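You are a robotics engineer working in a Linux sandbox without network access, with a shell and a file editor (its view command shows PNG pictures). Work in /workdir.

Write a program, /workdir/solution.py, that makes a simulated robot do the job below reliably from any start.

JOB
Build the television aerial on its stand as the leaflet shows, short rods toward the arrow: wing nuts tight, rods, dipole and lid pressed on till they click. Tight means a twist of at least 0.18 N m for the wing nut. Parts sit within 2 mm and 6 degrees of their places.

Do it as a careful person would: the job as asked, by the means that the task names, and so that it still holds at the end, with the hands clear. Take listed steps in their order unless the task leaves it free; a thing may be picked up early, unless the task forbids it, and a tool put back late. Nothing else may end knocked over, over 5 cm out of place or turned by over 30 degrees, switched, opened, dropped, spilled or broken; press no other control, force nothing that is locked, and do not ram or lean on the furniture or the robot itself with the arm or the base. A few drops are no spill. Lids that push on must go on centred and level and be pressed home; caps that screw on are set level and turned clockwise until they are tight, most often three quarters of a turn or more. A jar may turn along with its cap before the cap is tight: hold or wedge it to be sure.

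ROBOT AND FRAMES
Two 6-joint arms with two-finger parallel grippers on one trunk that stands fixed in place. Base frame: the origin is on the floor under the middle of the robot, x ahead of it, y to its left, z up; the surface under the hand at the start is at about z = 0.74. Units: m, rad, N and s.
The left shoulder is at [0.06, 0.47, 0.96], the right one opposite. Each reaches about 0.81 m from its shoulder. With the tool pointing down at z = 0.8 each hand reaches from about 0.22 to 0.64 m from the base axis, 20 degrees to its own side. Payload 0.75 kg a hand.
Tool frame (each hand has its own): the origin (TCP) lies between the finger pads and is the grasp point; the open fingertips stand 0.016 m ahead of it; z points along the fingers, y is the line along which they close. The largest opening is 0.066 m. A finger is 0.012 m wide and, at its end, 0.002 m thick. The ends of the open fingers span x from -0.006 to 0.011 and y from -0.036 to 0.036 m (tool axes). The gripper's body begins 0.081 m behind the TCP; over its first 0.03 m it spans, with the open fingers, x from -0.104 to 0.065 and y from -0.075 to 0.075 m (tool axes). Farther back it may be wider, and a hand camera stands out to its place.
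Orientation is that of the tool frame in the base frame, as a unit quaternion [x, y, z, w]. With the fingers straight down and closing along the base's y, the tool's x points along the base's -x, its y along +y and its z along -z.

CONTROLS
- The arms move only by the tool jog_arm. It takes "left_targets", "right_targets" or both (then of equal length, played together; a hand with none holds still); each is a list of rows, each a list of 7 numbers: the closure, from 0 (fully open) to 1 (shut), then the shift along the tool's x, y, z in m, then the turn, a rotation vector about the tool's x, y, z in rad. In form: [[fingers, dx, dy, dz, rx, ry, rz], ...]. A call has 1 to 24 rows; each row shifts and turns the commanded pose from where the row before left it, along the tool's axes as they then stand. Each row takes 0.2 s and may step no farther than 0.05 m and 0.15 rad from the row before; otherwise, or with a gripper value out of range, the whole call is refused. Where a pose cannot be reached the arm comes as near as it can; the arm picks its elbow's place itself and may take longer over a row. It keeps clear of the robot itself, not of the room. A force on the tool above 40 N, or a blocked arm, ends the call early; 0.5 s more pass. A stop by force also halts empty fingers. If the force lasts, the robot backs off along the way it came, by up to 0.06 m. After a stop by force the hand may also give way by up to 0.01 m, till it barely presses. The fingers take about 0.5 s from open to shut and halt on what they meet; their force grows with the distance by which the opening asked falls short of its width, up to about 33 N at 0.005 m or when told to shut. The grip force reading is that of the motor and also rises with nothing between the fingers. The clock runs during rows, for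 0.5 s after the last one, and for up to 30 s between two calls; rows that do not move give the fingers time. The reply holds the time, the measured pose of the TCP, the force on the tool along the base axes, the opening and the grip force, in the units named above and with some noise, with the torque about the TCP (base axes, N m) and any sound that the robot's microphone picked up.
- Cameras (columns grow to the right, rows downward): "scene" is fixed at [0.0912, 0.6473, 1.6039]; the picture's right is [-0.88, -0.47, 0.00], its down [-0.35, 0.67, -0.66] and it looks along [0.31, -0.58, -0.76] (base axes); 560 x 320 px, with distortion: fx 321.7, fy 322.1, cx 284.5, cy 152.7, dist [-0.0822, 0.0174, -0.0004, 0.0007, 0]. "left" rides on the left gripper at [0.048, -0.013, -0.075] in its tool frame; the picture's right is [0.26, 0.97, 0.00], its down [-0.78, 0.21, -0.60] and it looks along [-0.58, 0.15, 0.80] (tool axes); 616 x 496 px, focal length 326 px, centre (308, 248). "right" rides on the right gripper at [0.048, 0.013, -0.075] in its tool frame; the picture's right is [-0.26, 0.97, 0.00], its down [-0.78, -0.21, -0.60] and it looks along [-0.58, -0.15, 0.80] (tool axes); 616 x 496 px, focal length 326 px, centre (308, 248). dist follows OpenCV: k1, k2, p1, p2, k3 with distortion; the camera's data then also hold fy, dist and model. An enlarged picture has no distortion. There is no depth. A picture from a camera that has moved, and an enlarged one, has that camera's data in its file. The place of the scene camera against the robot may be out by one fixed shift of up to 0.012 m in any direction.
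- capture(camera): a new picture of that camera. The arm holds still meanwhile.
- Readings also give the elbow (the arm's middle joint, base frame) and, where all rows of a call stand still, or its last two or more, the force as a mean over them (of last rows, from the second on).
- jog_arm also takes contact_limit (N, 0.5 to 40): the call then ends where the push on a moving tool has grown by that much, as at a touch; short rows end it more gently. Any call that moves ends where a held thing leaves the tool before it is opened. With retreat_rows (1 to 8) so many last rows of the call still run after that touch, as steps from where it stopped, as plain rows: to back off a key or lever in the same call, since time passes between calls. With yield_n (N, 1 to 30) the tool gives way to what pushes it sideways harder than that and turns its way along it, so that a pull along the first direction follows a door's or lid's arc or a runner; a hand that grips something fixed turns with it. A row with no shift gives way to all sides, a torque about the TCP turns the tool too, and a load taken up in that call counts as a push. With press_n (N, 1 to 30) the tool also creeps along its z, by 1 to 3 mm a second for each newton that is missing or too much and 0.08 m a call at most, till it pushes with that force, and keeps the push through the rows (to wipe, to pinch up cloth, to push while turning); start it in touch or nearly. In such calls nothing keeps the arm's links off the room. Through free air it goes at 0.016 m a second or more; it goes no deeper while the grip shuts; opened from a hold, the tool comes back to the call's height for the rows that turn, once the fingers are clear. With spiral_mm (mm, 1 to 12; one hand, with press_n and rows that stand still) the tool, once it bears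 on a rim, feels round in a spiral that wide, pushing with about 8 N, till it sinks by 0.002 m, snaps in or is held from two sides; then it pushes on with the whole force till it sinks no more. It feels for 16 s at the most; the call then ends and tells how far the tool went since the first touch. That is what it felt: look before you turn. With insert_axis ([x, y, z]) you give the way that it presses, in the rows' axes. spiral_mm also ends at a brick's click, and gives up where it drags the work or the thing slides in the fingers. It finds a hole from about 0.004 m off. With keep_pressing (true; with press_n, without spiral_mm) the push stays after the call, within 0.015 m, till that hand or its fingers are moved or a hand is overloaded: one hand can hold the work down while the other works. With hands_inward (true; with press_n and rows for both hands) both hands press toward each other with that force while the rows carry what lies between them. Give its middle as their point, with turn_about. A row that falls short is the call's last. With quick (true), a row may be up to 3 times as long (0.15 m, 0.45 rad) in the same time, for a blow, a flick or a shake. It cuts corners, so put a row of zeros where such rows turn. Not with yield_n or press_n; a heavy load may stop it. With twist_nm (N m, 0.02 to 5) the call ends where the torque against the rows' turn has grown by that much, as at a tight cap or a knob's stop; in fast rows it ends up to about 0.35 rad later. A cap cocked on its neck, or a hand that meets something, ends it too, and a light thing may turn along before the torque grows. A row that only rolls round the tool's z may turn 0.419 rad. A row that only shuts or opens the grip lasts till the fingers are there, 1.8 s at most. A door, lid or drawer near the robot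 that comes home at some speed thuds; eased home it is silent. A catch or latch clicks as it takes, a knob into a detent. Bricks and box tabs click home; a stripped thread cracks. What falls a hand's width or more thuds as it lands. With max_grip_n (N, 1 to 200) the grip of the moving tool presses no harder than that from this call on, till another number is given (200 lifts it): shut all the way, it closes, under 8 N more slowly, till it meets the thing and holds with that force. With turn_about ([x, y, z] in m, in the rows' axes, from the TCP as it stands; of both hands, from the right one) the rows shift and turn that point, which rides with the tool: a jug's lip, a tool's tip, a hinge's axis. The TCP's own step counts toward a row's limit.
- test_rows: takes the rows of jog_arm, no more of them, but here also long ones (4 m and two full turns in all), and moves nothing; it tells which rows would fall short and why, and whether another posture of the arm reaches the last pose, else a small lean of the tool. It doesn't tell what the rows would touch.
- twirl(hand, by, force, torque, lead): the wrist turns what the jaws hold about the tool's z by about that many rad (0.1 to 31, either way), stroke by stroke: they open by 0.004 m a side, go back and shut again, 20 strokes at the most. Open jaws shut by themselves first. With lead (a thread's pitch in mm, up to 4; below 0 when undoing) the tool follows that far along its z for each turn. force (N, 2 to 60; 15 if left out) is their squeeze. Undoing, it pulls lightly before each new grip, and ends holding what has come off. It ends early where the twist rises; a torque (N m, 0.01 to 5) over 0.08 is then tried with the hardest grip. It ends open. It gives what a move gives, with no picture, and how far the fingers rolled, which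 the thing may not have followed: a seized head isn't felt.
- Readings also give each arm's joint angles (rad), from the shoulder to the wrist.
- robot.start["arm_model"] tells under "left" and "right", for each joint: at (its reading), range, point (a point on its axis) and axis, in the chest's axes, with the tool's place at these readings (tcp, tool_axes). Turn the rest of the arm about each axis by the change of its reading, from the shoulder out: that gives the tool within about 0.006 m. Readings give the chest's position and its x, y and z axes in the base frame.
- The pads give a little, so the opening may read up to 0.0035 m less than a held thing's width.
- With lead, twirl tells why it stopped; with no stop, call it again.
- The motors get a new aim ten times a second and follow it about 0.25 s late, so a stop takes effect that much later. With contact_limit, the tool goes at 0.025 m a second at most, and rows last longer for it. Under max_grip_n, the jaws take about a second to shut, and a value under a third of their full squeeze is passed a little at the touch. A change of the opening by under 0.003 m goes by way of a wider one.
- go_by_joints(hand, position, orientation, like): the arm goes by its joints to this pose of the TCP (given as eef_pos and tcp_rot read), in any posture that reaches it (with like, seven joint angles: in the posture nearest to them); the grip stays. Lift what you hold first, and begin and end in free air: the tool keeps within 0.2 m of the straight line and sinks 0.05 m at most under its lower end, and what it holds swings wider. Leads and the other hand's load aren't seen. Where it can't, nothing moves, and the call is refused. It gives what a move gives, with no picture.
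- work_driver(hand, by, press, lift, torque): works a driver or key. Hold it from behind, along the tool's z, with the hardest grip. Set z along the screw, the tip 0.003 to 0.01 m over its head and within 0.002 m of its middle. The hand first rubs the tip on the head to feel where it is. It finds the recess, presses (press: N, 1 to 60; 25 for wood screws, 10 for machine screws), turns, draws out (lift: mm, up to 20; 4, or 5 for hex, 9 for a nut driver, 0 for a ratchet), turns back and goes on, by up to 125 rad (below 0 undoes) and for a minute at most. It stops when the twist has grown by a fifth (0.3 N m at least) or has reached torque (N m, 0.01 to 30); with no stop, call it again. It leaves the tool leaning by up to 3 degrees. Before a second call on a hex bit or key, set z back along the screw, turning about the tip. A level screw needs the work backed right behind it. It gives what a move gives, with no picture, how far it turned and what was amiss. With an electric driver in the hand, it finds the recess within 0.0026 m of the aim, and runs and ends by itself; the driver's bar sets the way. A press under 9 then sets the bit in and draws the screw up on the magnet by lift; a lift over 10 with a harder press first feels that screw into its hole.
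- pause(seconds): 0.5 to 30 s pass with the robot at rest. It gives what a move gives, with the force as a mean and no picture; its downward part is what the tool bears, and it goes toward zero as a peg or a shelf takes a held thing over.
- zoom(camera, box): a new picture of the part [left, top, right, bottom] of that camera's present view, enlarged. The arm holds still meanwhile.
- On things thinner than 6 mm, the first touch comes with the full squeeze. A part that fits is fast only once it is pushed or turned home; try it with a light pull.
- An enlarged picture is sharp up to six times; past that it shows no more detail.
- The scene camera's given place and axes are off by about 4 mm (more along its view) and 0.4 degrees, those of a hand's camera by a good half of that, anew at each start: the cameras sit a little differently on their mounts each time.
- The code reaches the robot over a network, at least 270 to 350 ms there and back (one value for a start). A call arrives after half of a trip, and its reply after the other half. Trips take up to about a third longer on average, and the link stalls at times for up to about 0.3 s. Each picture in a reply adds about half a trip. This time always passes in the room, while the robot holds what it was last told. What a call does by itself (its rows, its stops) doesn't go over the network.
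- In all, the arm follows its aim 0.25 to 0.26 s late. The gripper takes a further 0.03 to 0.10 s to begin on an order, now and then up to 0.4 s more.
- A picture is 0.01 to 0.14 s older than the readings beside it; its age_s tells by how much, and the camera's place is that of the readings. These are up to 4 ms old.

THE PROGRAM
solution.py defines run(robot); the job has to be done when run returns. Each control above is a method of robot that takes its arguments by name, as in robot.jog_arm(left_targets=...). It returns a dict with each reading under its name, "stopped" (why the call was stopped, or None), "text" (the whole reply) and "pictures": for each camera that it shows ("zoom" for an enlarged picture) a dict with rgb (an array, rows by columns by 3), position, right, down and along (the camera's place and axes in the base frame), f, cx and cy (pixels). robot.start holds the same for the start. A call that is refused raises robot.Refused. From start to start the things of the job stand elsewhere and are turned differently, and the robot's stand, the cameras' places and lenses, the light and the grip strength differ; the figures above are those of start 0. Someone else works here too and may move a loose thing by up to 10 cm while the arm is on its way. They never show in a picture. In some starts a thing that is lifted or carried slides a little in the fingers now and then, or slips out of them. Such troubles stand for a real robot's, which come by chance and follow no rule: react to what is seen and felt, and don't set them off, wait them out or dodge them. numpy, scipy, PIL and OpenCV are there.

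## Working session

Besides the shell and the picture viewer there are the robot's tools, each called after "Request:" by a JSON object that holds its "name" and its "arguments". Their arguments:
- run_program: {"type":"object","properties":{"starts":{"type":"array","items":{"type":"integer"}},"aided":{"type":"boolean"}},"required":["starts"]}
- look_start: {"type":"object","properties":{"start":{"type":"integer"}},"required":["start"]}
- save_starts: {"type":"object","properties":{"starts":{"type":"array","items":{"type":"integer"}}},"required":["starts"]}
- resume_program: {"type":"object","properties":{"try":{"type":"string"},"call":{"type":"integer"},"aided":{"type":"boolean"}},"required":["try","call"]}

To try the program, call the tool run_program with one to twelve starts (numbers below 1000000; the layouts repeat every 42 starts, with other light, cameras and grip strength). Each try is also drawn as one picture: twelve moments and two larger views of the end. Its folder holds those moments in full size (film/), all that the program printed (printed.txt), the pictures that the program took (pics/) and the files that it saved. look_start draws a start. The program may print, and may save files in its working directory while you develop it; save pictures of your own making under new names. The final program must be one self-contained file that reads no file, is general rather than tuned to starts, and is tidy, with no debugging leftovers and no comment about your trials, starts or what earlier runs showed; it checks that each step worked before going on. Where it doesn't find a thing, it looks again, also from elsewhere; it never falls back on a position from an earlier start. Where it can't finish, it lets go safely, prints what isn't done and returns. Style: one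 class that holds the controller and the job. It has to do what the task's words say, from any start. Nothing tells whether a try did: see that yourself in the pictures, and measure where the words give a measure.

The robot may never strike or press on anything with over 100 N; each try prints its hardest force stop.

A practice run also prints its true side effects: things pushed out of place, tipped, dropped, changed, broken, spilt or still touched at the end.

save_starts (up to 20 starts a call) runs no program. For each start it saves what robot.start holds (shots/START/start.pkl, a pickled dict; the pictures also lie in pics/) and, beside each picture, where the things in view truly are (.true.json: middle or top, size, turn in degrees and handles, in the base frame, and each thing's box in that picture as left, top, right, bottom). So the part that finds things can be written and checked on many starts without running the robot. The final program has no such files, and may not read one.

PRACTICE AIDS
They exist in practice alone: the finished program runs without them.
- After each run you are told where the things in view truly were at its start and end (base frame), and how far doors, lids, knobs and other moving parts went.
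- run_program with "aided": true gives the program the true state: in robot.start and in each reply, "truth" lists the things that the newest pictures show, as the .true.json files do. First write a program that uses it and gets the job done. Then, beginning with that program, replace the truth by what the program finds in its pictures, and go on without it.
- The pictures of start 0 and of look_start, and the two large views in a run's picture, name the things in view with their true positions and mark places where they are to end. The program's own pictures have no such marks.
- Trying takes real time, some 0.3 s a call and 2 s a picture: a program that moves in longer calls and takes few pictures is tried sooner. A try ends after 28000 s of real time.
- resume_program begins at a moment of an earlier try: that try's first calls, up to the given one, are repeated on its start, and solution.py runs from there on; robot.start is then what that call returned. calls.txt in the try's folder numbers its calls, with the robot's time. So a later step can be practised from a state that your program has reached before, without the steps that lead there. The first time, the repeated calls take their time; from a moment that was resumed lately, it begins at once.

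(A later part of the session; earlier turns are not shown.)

View /workdir/tmp/a.png

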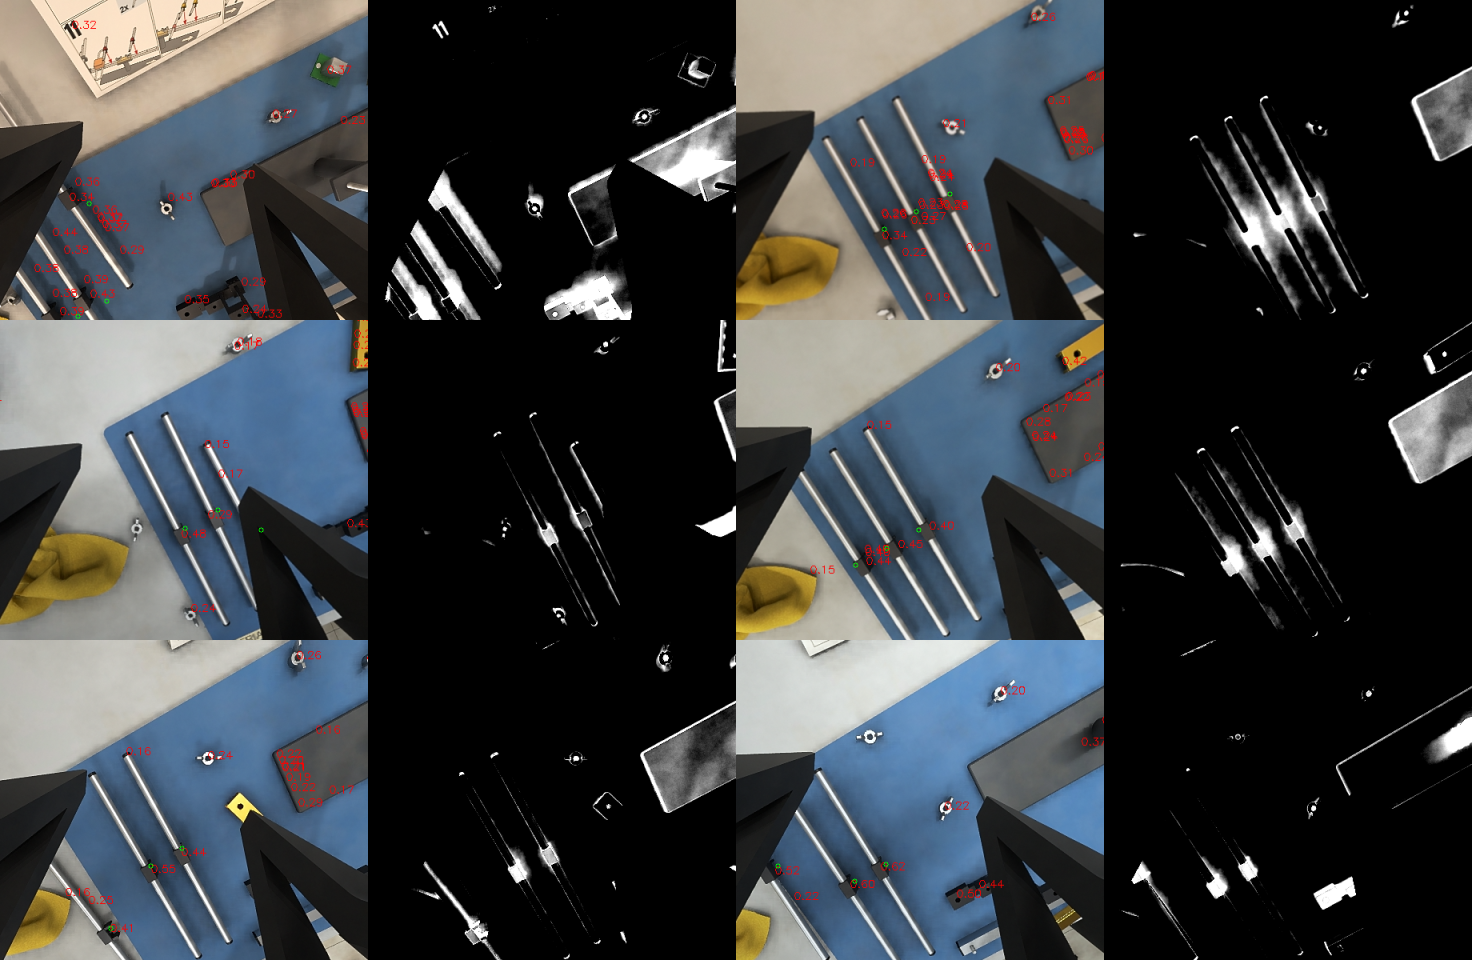

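```bash
cd /workdir; ls -la src dev; wc -l src/*.py; cat src/mk.sh; cat src/a_base.py
```

```text
dev:
total 148
drwxr-xr-x 2 agent agent  4096 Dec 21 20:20 .
drwxr-xr-x 9 agent agent  4096 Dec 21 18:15 ..
-rw-r--r-- 1 agent agent  1683 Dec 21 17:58 P.json
-rw-r--r-- 1 agent agent  1508 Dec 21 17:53 ex.py
-rw-r--r-- 1 agent agent  1444 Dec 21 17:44 exp1.py
-rw-r--r-- 1 agent agent  1568 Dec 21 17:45 exp2.py
-rw-r--r-- 1 agent agent  2256 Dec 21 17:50 exp3.py
-rw-r--r-- 1 agent agent  1241 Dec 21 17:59 exp4.py
-rw-r--r-- 1 agent agent  1276 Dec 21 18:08 exp5.py
-rw-r--r-- 1 agent agent  1001 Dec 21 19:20 hand.py
-rw-r--r-- 1 agent agent  1364 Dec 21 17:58 k1.py
-rw-r--r-- 1 agent agent  1210 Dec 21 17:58 k2.py
-rw-r--r-- 1 agent agent   612 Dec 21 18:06 k3.py
-rw-r--r-- 1 agent agent  1342 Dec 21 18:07 k4.py
-rw-r--r-- 1 agent agent   528 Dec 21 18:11 k5.py
-rw-r--r-- 1 agent agent  2267 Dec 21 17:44 kin.py
-rw-r--r-- 1 agent agent  1435 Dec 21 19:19 layouts.py
-rw-r--r-- 1 agent agent   149 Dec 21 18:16 look1.py
-rw-r--r-- 1 agent agent  1095 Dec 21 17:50 m1.py
-rw-r--r-- 1 agent agent  2060 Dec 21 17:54 m2.py
-rw-r--r-- 1 agent agent  1824 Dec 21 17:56 m3.py
-rw-r--r-- 1 agent agent  1062 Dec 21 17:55 m4.py
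-rw-r--r-- 1 agent agent   684 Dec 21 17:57 m5.py
-rw-r--r-- 1 agent agent  1718 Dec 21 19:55 p1.py
-rw-r--r-- 1 agent agent   490 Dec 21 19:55 p2.py
-rw-r--r-- 1 agent agent  2008 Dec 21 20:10 s1.py
-rw-r--r-- 1 agent agent   475 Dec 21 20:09 s2.py
-rw-r--r-- 1 agent agent   807 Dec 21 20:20 s3.py
-rw-r--r-- 1 agent agent  4318 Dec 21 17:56 shapes.py
-rw-r--r-- 1 agent agent   534 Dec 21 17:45 sheet.py
-rw-r--r-- 1 agent agent  5811 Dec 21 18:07 tool.py
-rw-r--r-- 1 agent agent 13418 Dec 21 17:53 vis.py

src:
total 248
drwxr-xr-x 2 agent agent  4096 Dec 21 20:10 .
drwxr-xr-x 9 agent agent  4096 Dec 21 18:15 ..
-rw-r--r-- 1 agent agent  6623 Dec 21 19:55 a_base.py
-rw-r--r-- 1 agent agent  4264 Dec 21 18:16 b_prim.py
-rw-r--r-- 1 agent agent  4148 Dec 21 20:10 c_parts.py
-rw-r--r-- 1 agent agent  9936 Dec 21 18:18 d_vision.py
-rw-r--r-- 1 agent agent 11247 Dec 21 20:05 e_plan.py
-rw-r--r-- 1 agent agent  7991 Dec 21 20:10 e_spot.py
-rw-r--r-- 1 agent agent 12918 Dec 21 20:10 f_core.py
-rw-r--r-- 1 agent agent  7024 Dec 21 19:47 g_plan.py
-rw-r--r-- 1 agent agent  6101 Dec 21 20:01 h_move.py
-rw-r--r-- 1 agent agent  4236 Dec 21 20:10 h_seek.py
-rw-r--r-- 1 agent agent 79057 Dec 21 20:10 lib.py
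-rwxr-xr-x 1 agent agent   200 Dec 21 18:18 mk.sh
-rw-r--r-- 1 agent agent    44 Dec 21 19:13 resume.txt
-rw-r--r-- 1 agent agent   962 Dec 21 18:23 sheet.py
-rw-r--r-- 1 agent agent  3739 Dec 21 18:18 t1.py
-rw-r--r-- 1 agent agent   629 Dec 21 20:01 t10.py
-rw-r--r-- 1 agent agent   988 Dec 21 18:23 t2.py
-rw-r--r-- 1 agent agent  1660 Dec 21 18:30 t3.py
-rw-r--r-- 1 agent agent  1021 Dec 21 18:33 t4.py
-rw-r--r-- 1 agent agent  1055 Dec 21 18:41 t5.py
-rw-r--r-- 1 agent agent  3188 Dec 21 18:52 t6.py
-rw-r--r-- 1 agent agent  2979 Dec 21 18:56 t7.py
-rw-r--r-- 1 agent agent  1729 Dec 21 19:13 t8.py
-rw-r--r-- 1 agent agent  1321 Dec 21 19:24 t9.py
-rw-r--r-- 1 agent agent  3662 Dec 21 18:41 tcommon.py
-rw-r--r-- 1 agent agent  4569 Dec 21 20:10 z_dev.py
   212 src/a_base.py
    85 src/b_prim.py
    83 src/c_parts.py
   188 src/d_vision.py
   223 src/e_plan.py
   137 src/e_spot.py
   254 src/f_core.py
   109 src/g_plan.py
   103 src/h_move.py
    74 src/h_seek.py
  1537 src/lib.py
    16 src/sheet.py
    53 src/t1.py
    11 src/t10.py
    12 src/t2.py
    27 src/t3.py
    12 src/t4.py
    13 src/t5.py
    46 src/t6.py
    46 src/t7.py
    31 src/t8.py
    17 src/t9.py
    69 src/tcommon.py
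    69 src/z_dev.py
  3427 total
#!/bin/bash
cd /workdir/src; cat a_base.py b_prim.py c_parts.py d_vision.py $(ls e_*.py 2>/dev/null) f_core.py $(ls g_*.py h_*.py i_*.py 2>/dev/null) z_dev.py > lib.py; cat lib.py $1 > ../solution.py
"""Builds the television aerial on its stand, in the order of the leaflet.

The parts are found in the hand cameras' pictures by fitting their edges. One Kalman filter keeps the poses of all
parts together with the errors of both arms, so that each picture also tells where the hand truly is.
"""
import itertools
import math
from types import SimpleNamespace as Rec

import cv2
import numpy as np
from scipy.spatial import cKDTree
from scipy.spatial.transform import Rotation

# ---------------------------------------------------------------- frames
MM, DEG = 1e-3, np.pi / 180
UP = np.array([0.0, 0.0, 1.0])
DOWN = np.diag([-1.0, 1.0, -1.0])


def rx(a):
    c, s = math.cos(a), math.sin(a)
    return np.array([[1, 0, 0], [0, c, -s], [0, s, c]])


def ry(a):
    c, s = math.cos(a), math.sin(a)
    return np.array([[c, 0, s], [0, 1, 0], [-s, 0, c]])


def rz(a):
    c, s = math.cos(a), math.sin(a)
    return np.array([[c, -s, 0], [s, c, 0], [0, 0, 1]])


def turn(vector):
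    return cv2.Rodrigues(np.array(vector, float))[0]


def rotvec(R):
    v = np.array([R[2, 1] - R[1, 2], R[0, 2] - R[2, 0], R[1, 0] - R[0, 1]]) / 2
    s, c = math.sqrt(v @ v), (R[0, 0] + R[1, 1] + R[2, 2] - 1) / 2
    if c < -0.9:
        return Rotation.from_matrix(R).as_rotvec()
    return v * (math.atan2(s, c) / s) if s > 1e-12 else v


def frame(R=None, p=(0, 0, 0)):
    T = np.eye(4)
    if R is not None:
        T[:3, :3] = R
    T[:3, 3] = p
    return T


def shift(x=0.0, y=0.0, z=0.0):
    return frame(None, (x, y, z))


def inv(T):
    return frame(T[:3, :3].T, -T[:3, :3].T @ T[:3, 3])


def norm(v):
    return float(np.linalg.norm(v))


def unit(v):
    return np.asarray(v, float) / norm(v)


def move(T, points):
    return points @ T[:3, :3].T + T[:3, 3]


def nudge(T, x):
    """T after a shift x[:3] and a turn x[3:] in its own axes."""
    return T @ frame(turn(x[3:]), x[:3])


def offset(T, U):
    """The nudge that takes T to U."""
    D = inv(T) @ U
    return np.concatenate([D[:3, 3], rotvec(D[:3, :3])])


def adjoint(T):
    """Carries a nudge of a frame over to the frame that lies at T in it."""
    R, (x, y, z) = T[:3, :3].T, T[:3, 3]
    A = np.zeros((6, 6))
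    A[:3, :3] = A[3:, 3:] = R
    A[:3, 3:] = R @ np.array([[0, z, -y], [-z, 0, x], [y, -x, 0]])
    return A


def spread(*values):
    """Six standard deviations from mm and degrees."""
    return np.array(values, float) * [MM, MM, MM, DEG, DEG, DEG]


def heading(T):
    return math.atan2(T[1, 0] - T[0, 1], T[0, 0] + T[1, 1])


def tilt(T):
    return math.acos(min(1.0, max(-1.0, T[2, 2])))


def wrap(angle, period=2 * np.pi):
    return (angle + period / 2) % period - period / 2


def tool_axes(yaw, pitch=0.0, roll=0.0):
    """Fingers down and closing along y, then leaned about that line (pitch), across it (roll) and turned."""
    return rz(yaw) @ rx(roll) @ ry(-pitch) @ DOWN


def lifted(T, height):
    return shift(z=height) @ T


def backed(T, distance):
    return T @ shift(z=-distance)


def turned(T, vector, point):
    """T turned about a point, both in the base frame."""
    R = turn(vector)
    return frame(R, point - R @ point) @ T


# ---------------------------------------------------------------- the arms
HANDS = ('left', 'right')
OTHER = {'left': 'right', 'right': 'left'}
SIDE = {'left': 1.0, 'right': -1.0}
SHOULDER = {hand: np.array([0.06, 0.47 * side, 0.96]) for hand, side in SIDE.items()}
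LOWEST = np.array([-3.0, -1.75, 0.40, -3.0, 0.25, -2.98])
HIGHEST = np.array([3.0, 1.22, 3.0, 3.0, 2.14, 2.98])
LINKS = ((0, 0, 0), (0, 0, 0), (0.0595, 0, 0.3), (0, 0, 0.2), (0, 0, 0.1), (0, 0, 0.1998))
MASSES = (0.0, 0.8, 0.35, 0.4, 0.1, 0.6)
MASS_PLACES = np.array([(0, 0, 0), (0.02, 0, 0.2), (0, 0, 0.1), (0, 0, 0.05), (0, 0, 0.05), (0, 0, -0.075)])
OPENING = 0.066
PAD = np.array([3.5, 0, 12]) * MM


def links(hand, q):
    """The frame of each link in the base frame, the tool's last, and the joints' axes."""
    T, frames, axes = frame(None, SHOULDER[hand]), [], []
    for i, link in enumerate(LINKS):
        rolls = i in (0, 3, 5)
        T = T @ frame(rz(-SIDE[hand] * q[i]) if rolls else ry(q[i]), link)
        frames.append(T)
        axes.append(-SIDE[hand] * T[:3, 2] if rolls else T[:3, 1])
    return np.array(frames), np.array(axes)


def forward(hand, q):
    return links(hand, q)[0][-1]


def jacobian(hand, q):
    """The tool's nudge for a turn of each joint."""
    frames, axes = links(hand, q)
    R = frames[-1, :3, :3]
    return np.hstack([np.cross(axes, frames[-1, :3, 3] - frames[:, :3, 3]) @ R, axes @ R]).T


def gravity_load(hand, q):
    frames, axes = links(hand, q)
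    places = np.einsum('kij,kj->ki', frames[:, :3, :3], MASS_PLACES) + frames[:, :3, 3]
    moments = [(np.array(MASSES[i:]) @ (places[i:] - frames[i, :3, 3])) for i in range(6)]
    return (np.cross(moments, -9.8 * UP) * axes).sum(1)


def inverse(hand, T, margin=0.0):
    """Joint angles with the elbow up for a tool pose, or None."""
    x, y, z = T[:3, 3] - 0.1998 * T[:3, 2] - SHOULDER[hand]
    upper, bend = math.hypot(0.0595, 0.3), math.atan2(0.0595, 0.3)
    cosine = (x * x + y * y + z * z - upper ** 2 - 0.09) / (0.6 * upper)
    if abs(cosine) > 1:
        return None
    waist, elbow = math.atan2(y, x), math.acos(cosine)
    shoulder = math.atan2(math.hypot(x, y), z) - math.atan2(0.3 * math.sin(elbow), upper + 0.3 * cosine) - bend
    M, s = (rz(waist) @ ry(shoulder + elbow + bend)).T @ T[:3, :3], -SIDE[hand]
    q = np.array([s * waist, shoulder, elbow + bend, s * math.atan2(M[1, 2], M[0, 2]), tilt(M), s * math.atan2(M[2, 1], -M[2, 0])])
    return q if (q >= LOWEST + margin).all() and (q <= HIGHEST - margin).all() else None


def read_pose(reply, hand):
    return frame(Rotation.from_quat(reply[hand + '_tcp_rot']).as_matrix(), reply[hand + '_eef_pos'])


def joints_at(hand, q, T):
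    """The joint angles near q that give the tool pose T."""
    for _ in range(2):
        q = q + np.linalg.lstsq(jacobian(hand, q), offset(forward(hand, q), T), rcond=1e-3)[0]
    return q


def read_joints(reply, hand):
    """Joint angles from the coarse joint readings, made finer by the tool's pose."""
    q = np.delete(np.array(reply[hand + '_joint angles'], float), 2)
    weight = 1 / np.array([1e-4, 1e-4, 1e-4, 8e-4, 8e-4, 8e-4])
    J = jacobian(hand, q) * weight[:, None]
    return q + np.linalg.solve(J.T @ J + np.eye(6) / 8e-4 ** 2, J.T @ (weight * offset(forward(hand, q), read_pose(reply, hand))))


def camera_pose(picture):
    u, _, v = np.linalg.svd(np.array([picture['right'], picture['down'], picture['along']], float).T)
    return frame(u @ v, picture['position'])
```

```bash
cd /workdir; cat src/b_prim.py src/c_parts.py
```

```text
# ---------------------------------------------------------------- shapes (drawn in mm, kept in m)
AXES = {'z': np.eye(3), 'y': np.eye(3)[:, [0, 2, 1]], 'x': np.eye(3)[:, [1, 2, 0]]}


def edge(a, b, n1, n2, r=0.0, w=1.0):
    return np.concatenate([np.multiply(a, 1e-3), np.multiply(b, 1e-3), n1, n2, [r * 1e-3, w]])


def prism(poly, lo, hi, axis='z', r=0.0, w=1.0):
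    """A convex outline drawn out along an axis, with its edges rounded by r."""
    M, P = AXES[axis], np.array(poly, float)
    D = np.roll(P, -1, 0) - P
    N = np.c_[D[:, 1], -D[:, 0]] / np.linalg.norm(D, axis=1)[:, None]
    N *= np.sign(N[0] @ (P[0] - P.mean(0)))
    B = np.roll(N, 1, 0)
    Q = P - r * (N + B) / (1 + (N * B).sum(1))[:, None]
    at, ez, edges = (lambda p, z: M @ [p[0], p[1], z]), M[:, 2], []
    for i in range(len(P)):
        j, n = (i + 1) % len(P), at(N[i], 0)
        edges += [edge(at(Q[i], lo + r), at(Q[j], lo + r), n, -ez, r, w), edge(at(Q[i], hi - r), at(Q[j], hi - r), n, ez, r, w),
                  edge(at(Q[i], lo + r), at(Q[i], hi - r), n, at(B[i], 0), r, w)]
    planes = [np.append(at(n, 0), n @ p * 1e-3) for n, p in zip(N, P)] + [np.append(ez, hi * 1e-3), np.append(-ez, -lo * 1e-3)]
    corners = np.array([at(p, z) for p in P for z in (lo, hi)]) * 1e-3
    return [Rec(edges=edges if w else [], planes=np.array(planes), corners=corners, slack=0.45e-3 * r + 1e-4)]


def box(x0, x1, y0, y1, z0, z1, r=0.0, w=1.0):
    return prism([(x0, y0), (x1, y0), (x1, y1), (x0, y1)], z0, z1, 'z', r, w)


def loft(low, high, w=1.0):
    """The solid between two level rectangles, each given as x0, x1, y0, y1, z."""
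    A, B = [np.array([[x0, y0, z], [x1, y0, z], [x1, y1, z], [x0, y1, z]], float) for x0, x1, y0, y1, z in (low, high)]
    middle = (A.mean(0) + B.mean(0)) / 2
    outward = lambda n, p: unit(n) * np.sign(n @ (p - middle))
    N = [outward(np.cross(A[(i + 1) % 4] - A[i], B[i] - A[i]), A[i]) for i in range(4)]
    ez, edges = outward(np.array([0, 0, 1.0]), B[0]), []
    for i in range(4):
        j = (i + 1) % 4
        edges += [edge(A[i], A[j], N[i], -ez, 0, w), edge(B[i], B[j], N[i], ez, 0, w), edge(A[i], B[i], N[i], N[i - 1], 0, w)]
    planes = [np.append(n, n @ p * 1e-3) for n, p in zip(N + [ez, -ez], list(A) + [B[0], A[0]])]
    return [Rec(edges=edges if w else [], planes=np.array(planes), corners=np.vstack([A, B]) * 1e-3, slack=1e-4)]


def spokes(axis, n):
    u = unit(np.cross(axis, [0.8, 0.6, 0] if abs(axis[2]) > 0.5 else [0, 0, 1]))
    a = np.arange(n + 1) * 2 * np.pi / n
    return np.outer(np.cos(a), u) + np.outer(np.sin(a), np.cross(axis, u))


def ring(centre, radius, axis=(0, 0, 1), w=1.0, rim=False):
    """A circle on a face, or (rim) the end of a cylinder."""
    axis = np.array(axis, float)
    S = spokes(axis, 16)
    edges = [edge(centre + 1.013 * radius * a, centre + 1.013 * radius * b, axis, unit(a + b) if rim else axis, 0, w) for a, b in zip(S, S[1:])]
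    return [Rec(edges=edges, planes=None)]


def tube(a, b, radius, w=1.0, ends=(1, 1)):
    a, b = np.array(a, float), np.array(b, float)
    d, zero = unit(b - a), np.zeros(3)
    S = spokes(d, 8)[:8]
    planes = [np.append(s, (s @ a + radius) * 1e-3) for s in S] + [np.append(d, d @ b * 1e-3), np.append(-d, -d @ a * 1e-3)]
    out = [Rec(edges=[edge(a, b, zero, zero, radius, w), edge(b, a, zero, zero, radius, w)], planes=np.array(planes),
               corners=np.vstack([a + radius * S, b + radius * S]) * 1e-3, slack=0.1e-3 * radius + 1e-4)]
    for p, n, weight in ((a, -d, ends[0]), (b, d, ends[1])):
        if weight:
            out += ring(p, radius, n, w * weight, True)
    return out


def outline(points, normal=(0, 0, 1), w=1.0):
    return [Rec(edges=[edge(a, b, normal, normal, 0, w) for a, b in zip(points, points[1:] + points[:1])], planes=None)]


def assemble(pieces):
    solids = [p for p in pieces if p.planes is not None]
    planes = np.zeros((len(solids), max([len(p.planes) for p in solids] + [1]), 4))
    planes[..., 3] = 1.0
    for row, p in zip(planes, solids):
        row[:len(p.planes)] = p.planes - [0, 0, 0, p.slack]
    return Rec(edges=np.array([e for p in pieces for e in p.edges]).reshape(-1, 14), planes=planes, solids=solids,
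               corners=np.vstack([p.corners for p in solids]))


def legs(length, height):
    """The two legs of a clip, which straddle the boom."""
    return [p for s in (-1, 1) for p in prism([(s * 11.1, 0), (s * 9.7, 0), (s * 7.9, 1.6), (s * 7.9, height), (s * 11.1, height)],
                                              -length, length, 'x', w=0.6)]


def stud(x, foot, top):
    return tube((x, 0, foot), (x, 0, top - 1), 2.8, ends=(0.5, 0)) + ring((x, 0, top), 2.0, rim=True)


def rod_shape(half):
    return (box(-7, 7, -11.1, 11.1, 9.1, 23, 1.3, w=2) + legs(7, 9.1)
            + tube((0, 11.1, 16), (0, half, 16), 4.85) + tube((0, -11.1, 16), (0, -half, 16), 4.85))


def stand_shape():
    arrow = [(89.6, -9.2), (124.6, -9.2), (124.6, -22.4), (155, 0), (124.6, 22.4), (124.6, 9.2), (89.6, 9.2)]
    return (box(-170, 170, -42.5, 42.5, 0, 8.5, 2) + tube((-10.1, 0, 8.5), (-10.1, 0, 79.8), 12.4, ends=(0.5, 0))
            + box(-50.2, 30, -13.3, 13.3, 79.8, 85.8, 1.8) + stud(-35.1, 85.8, 112) + stud(14.9, 85.8, 112)
            + outline([(x, y, 8.6) for x, y in arrow]))


def boom_shape(sides=1.0):
    holes = [ring((x, 0, 15), 3.35 if abs(x) == 25 else 2.37, w=3) for x in (-125, -68, -25, 25, 70, 125, 180, 235, 290)]
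    ends = [outline([(x, -7.5, 15), (x, 7.5, 15)]) for x in (-279.5, 305.5)] if sides < 1 else []
    return box(-279.5, 305.5, -7.5, 7.5, 0, 15, w=sides) + stud(-265, 15, 28) + sum(holes + ends, [])


def clamp_shape():
    return (box(-38, 38, -11, 11, 9, 12) + box(-38, 38, -11, -7.9, 0, 9) + box(-38, 38, 7.9, 11, 0, 9)
            + ring((25, 0, 12), 3.5) + ring((-25, 0, 12), 3.5))


def nut_shape():
    wing = [(5.3, 0), (12.25, 4.5), (16, 12.2), (14.5, 19), (9.35, 19), (5.3, 9.5)]
    return (tube((0, 0, 0), (0, 0, 9), 7.26) + ring((0, 0, 9), 3.3) + ring((0, 0, 0), 3.3, (0, 0, -1))
            + [p for s in (-1, 1) for p in prism([(s * x, z) for x, z in wing], -1.5, 1.5, 'y')])


def bracket_shape():
    pieces = box(-24.6, 25.4, -7.4, 7.4, 9.5, 13) + ring((-44.5, 0, 13), 3.5, w=2)
    for x0, x1 in ((-55.5, -24.6), (25.4, 43.3)):
        pieces += box(x0, x1, -11, 11, 9.5, 13) + box(x0, x1, -11, -8.1, 0, 9.5) + box(x0, x1, 8.1, 11, 0, 9.5)
    for x, top in STEPS:
        pieces += box(x - 12, x + 12, -7.4, 7.4, top - 12, top) + ring((x, 0, top), 2.4, w=2)
        if top > 25:
            pieces += box(x - 12, x - 7, -7, 7, 13, top - 12)
    return pieces


def dipole_shape():
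    pieces = (box(-22.3, 22.3, -27, 27, 14.8, 22, 2.7) + box(-18.5, 18.5, -23.5, 23.5, 22, 28) + legs(20, 14.8)
              + outline([(14.5, 19.5, 28), (-14.5, 19.5, 28), (-14.5, -19.5, 28), (14.5, -19.5, 28)]))
    for s in (-1, 1):
        bow = [(16.45 * np.cos(a), s * (108 + 16.45 * np.sin(a)), 17.25) for a in np.linspace(0, np.pi, 5)]
        path = [(16.45, s * 27, 17.25)] + bow + [(-16.45, s * 27, 17.25)]
        for a, b in zip(path, path[1:]):
            pieces += tube(a, b, 2.85, ends=(0, 0))
    return pieces


def balun_shape():
    return box(-14, 14, -19, 19, 0, 1.3) + box(-8, 8, -10.6, 10.6, -2, 20, 3.4) + ring((0, 14.2, 1.5), 3) + ring((0, -14.2, 1.5), 3)


def finger_shape(s, apart=0.0):
    """A finger in the tool's frame, on side s and that many mm from the middle."""
    tip, root, knuckle, carrier = [(x0, x1, s * (apart + y0), s * (apart + y1), z) for x0, x1, y0, y1, z in (
        (-1.5, 8.6, 0.2, 1.7, 15.7), (-17.5, 17.5, 4.5, 22.2, -30), (-27, 29, 3, 25, -42), (-33, 29, 4, 25, -62))]
    return loft(tip, root) + loft(root, knuckle, w=0) + loft(knuckle, carrier, w=0)


STEPS = ((-4.5, 25), (19.5, 59), (43.4, 93))
ROD_LENGTHS = {'reflector': 139, 'red': 84, 'yellow': 74, 'green': 64}
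SHAPES = {kind: assemble(pieces) for kind, pieces in {
    'stand': stand_shape(), 'boom': boom_shape(), 'clamp': clamp_shape(), 'nut': nut_shape(), 'bracket': bracket_shape(),
    'dipole': dipole_shape(), 'balun': balun_shape(), 'lid': box(-22, 22, -27, 27, 0, 24, 1),
    **{kind: rod_shape(half) for kind, half in ROD_LENGTHS.items()}}.items()}
FINGERS = {s: assemble(finger_shape(s)) for s in (-1, 1)}
TABLE, MAT, MAT_SIZE = 0.740, 0.747, np.array([0.36, 0.89])
SINGLE = ('stand', 'boom', 'clamp', 'bracket', 'dipole', 'balun', 'lid')
```

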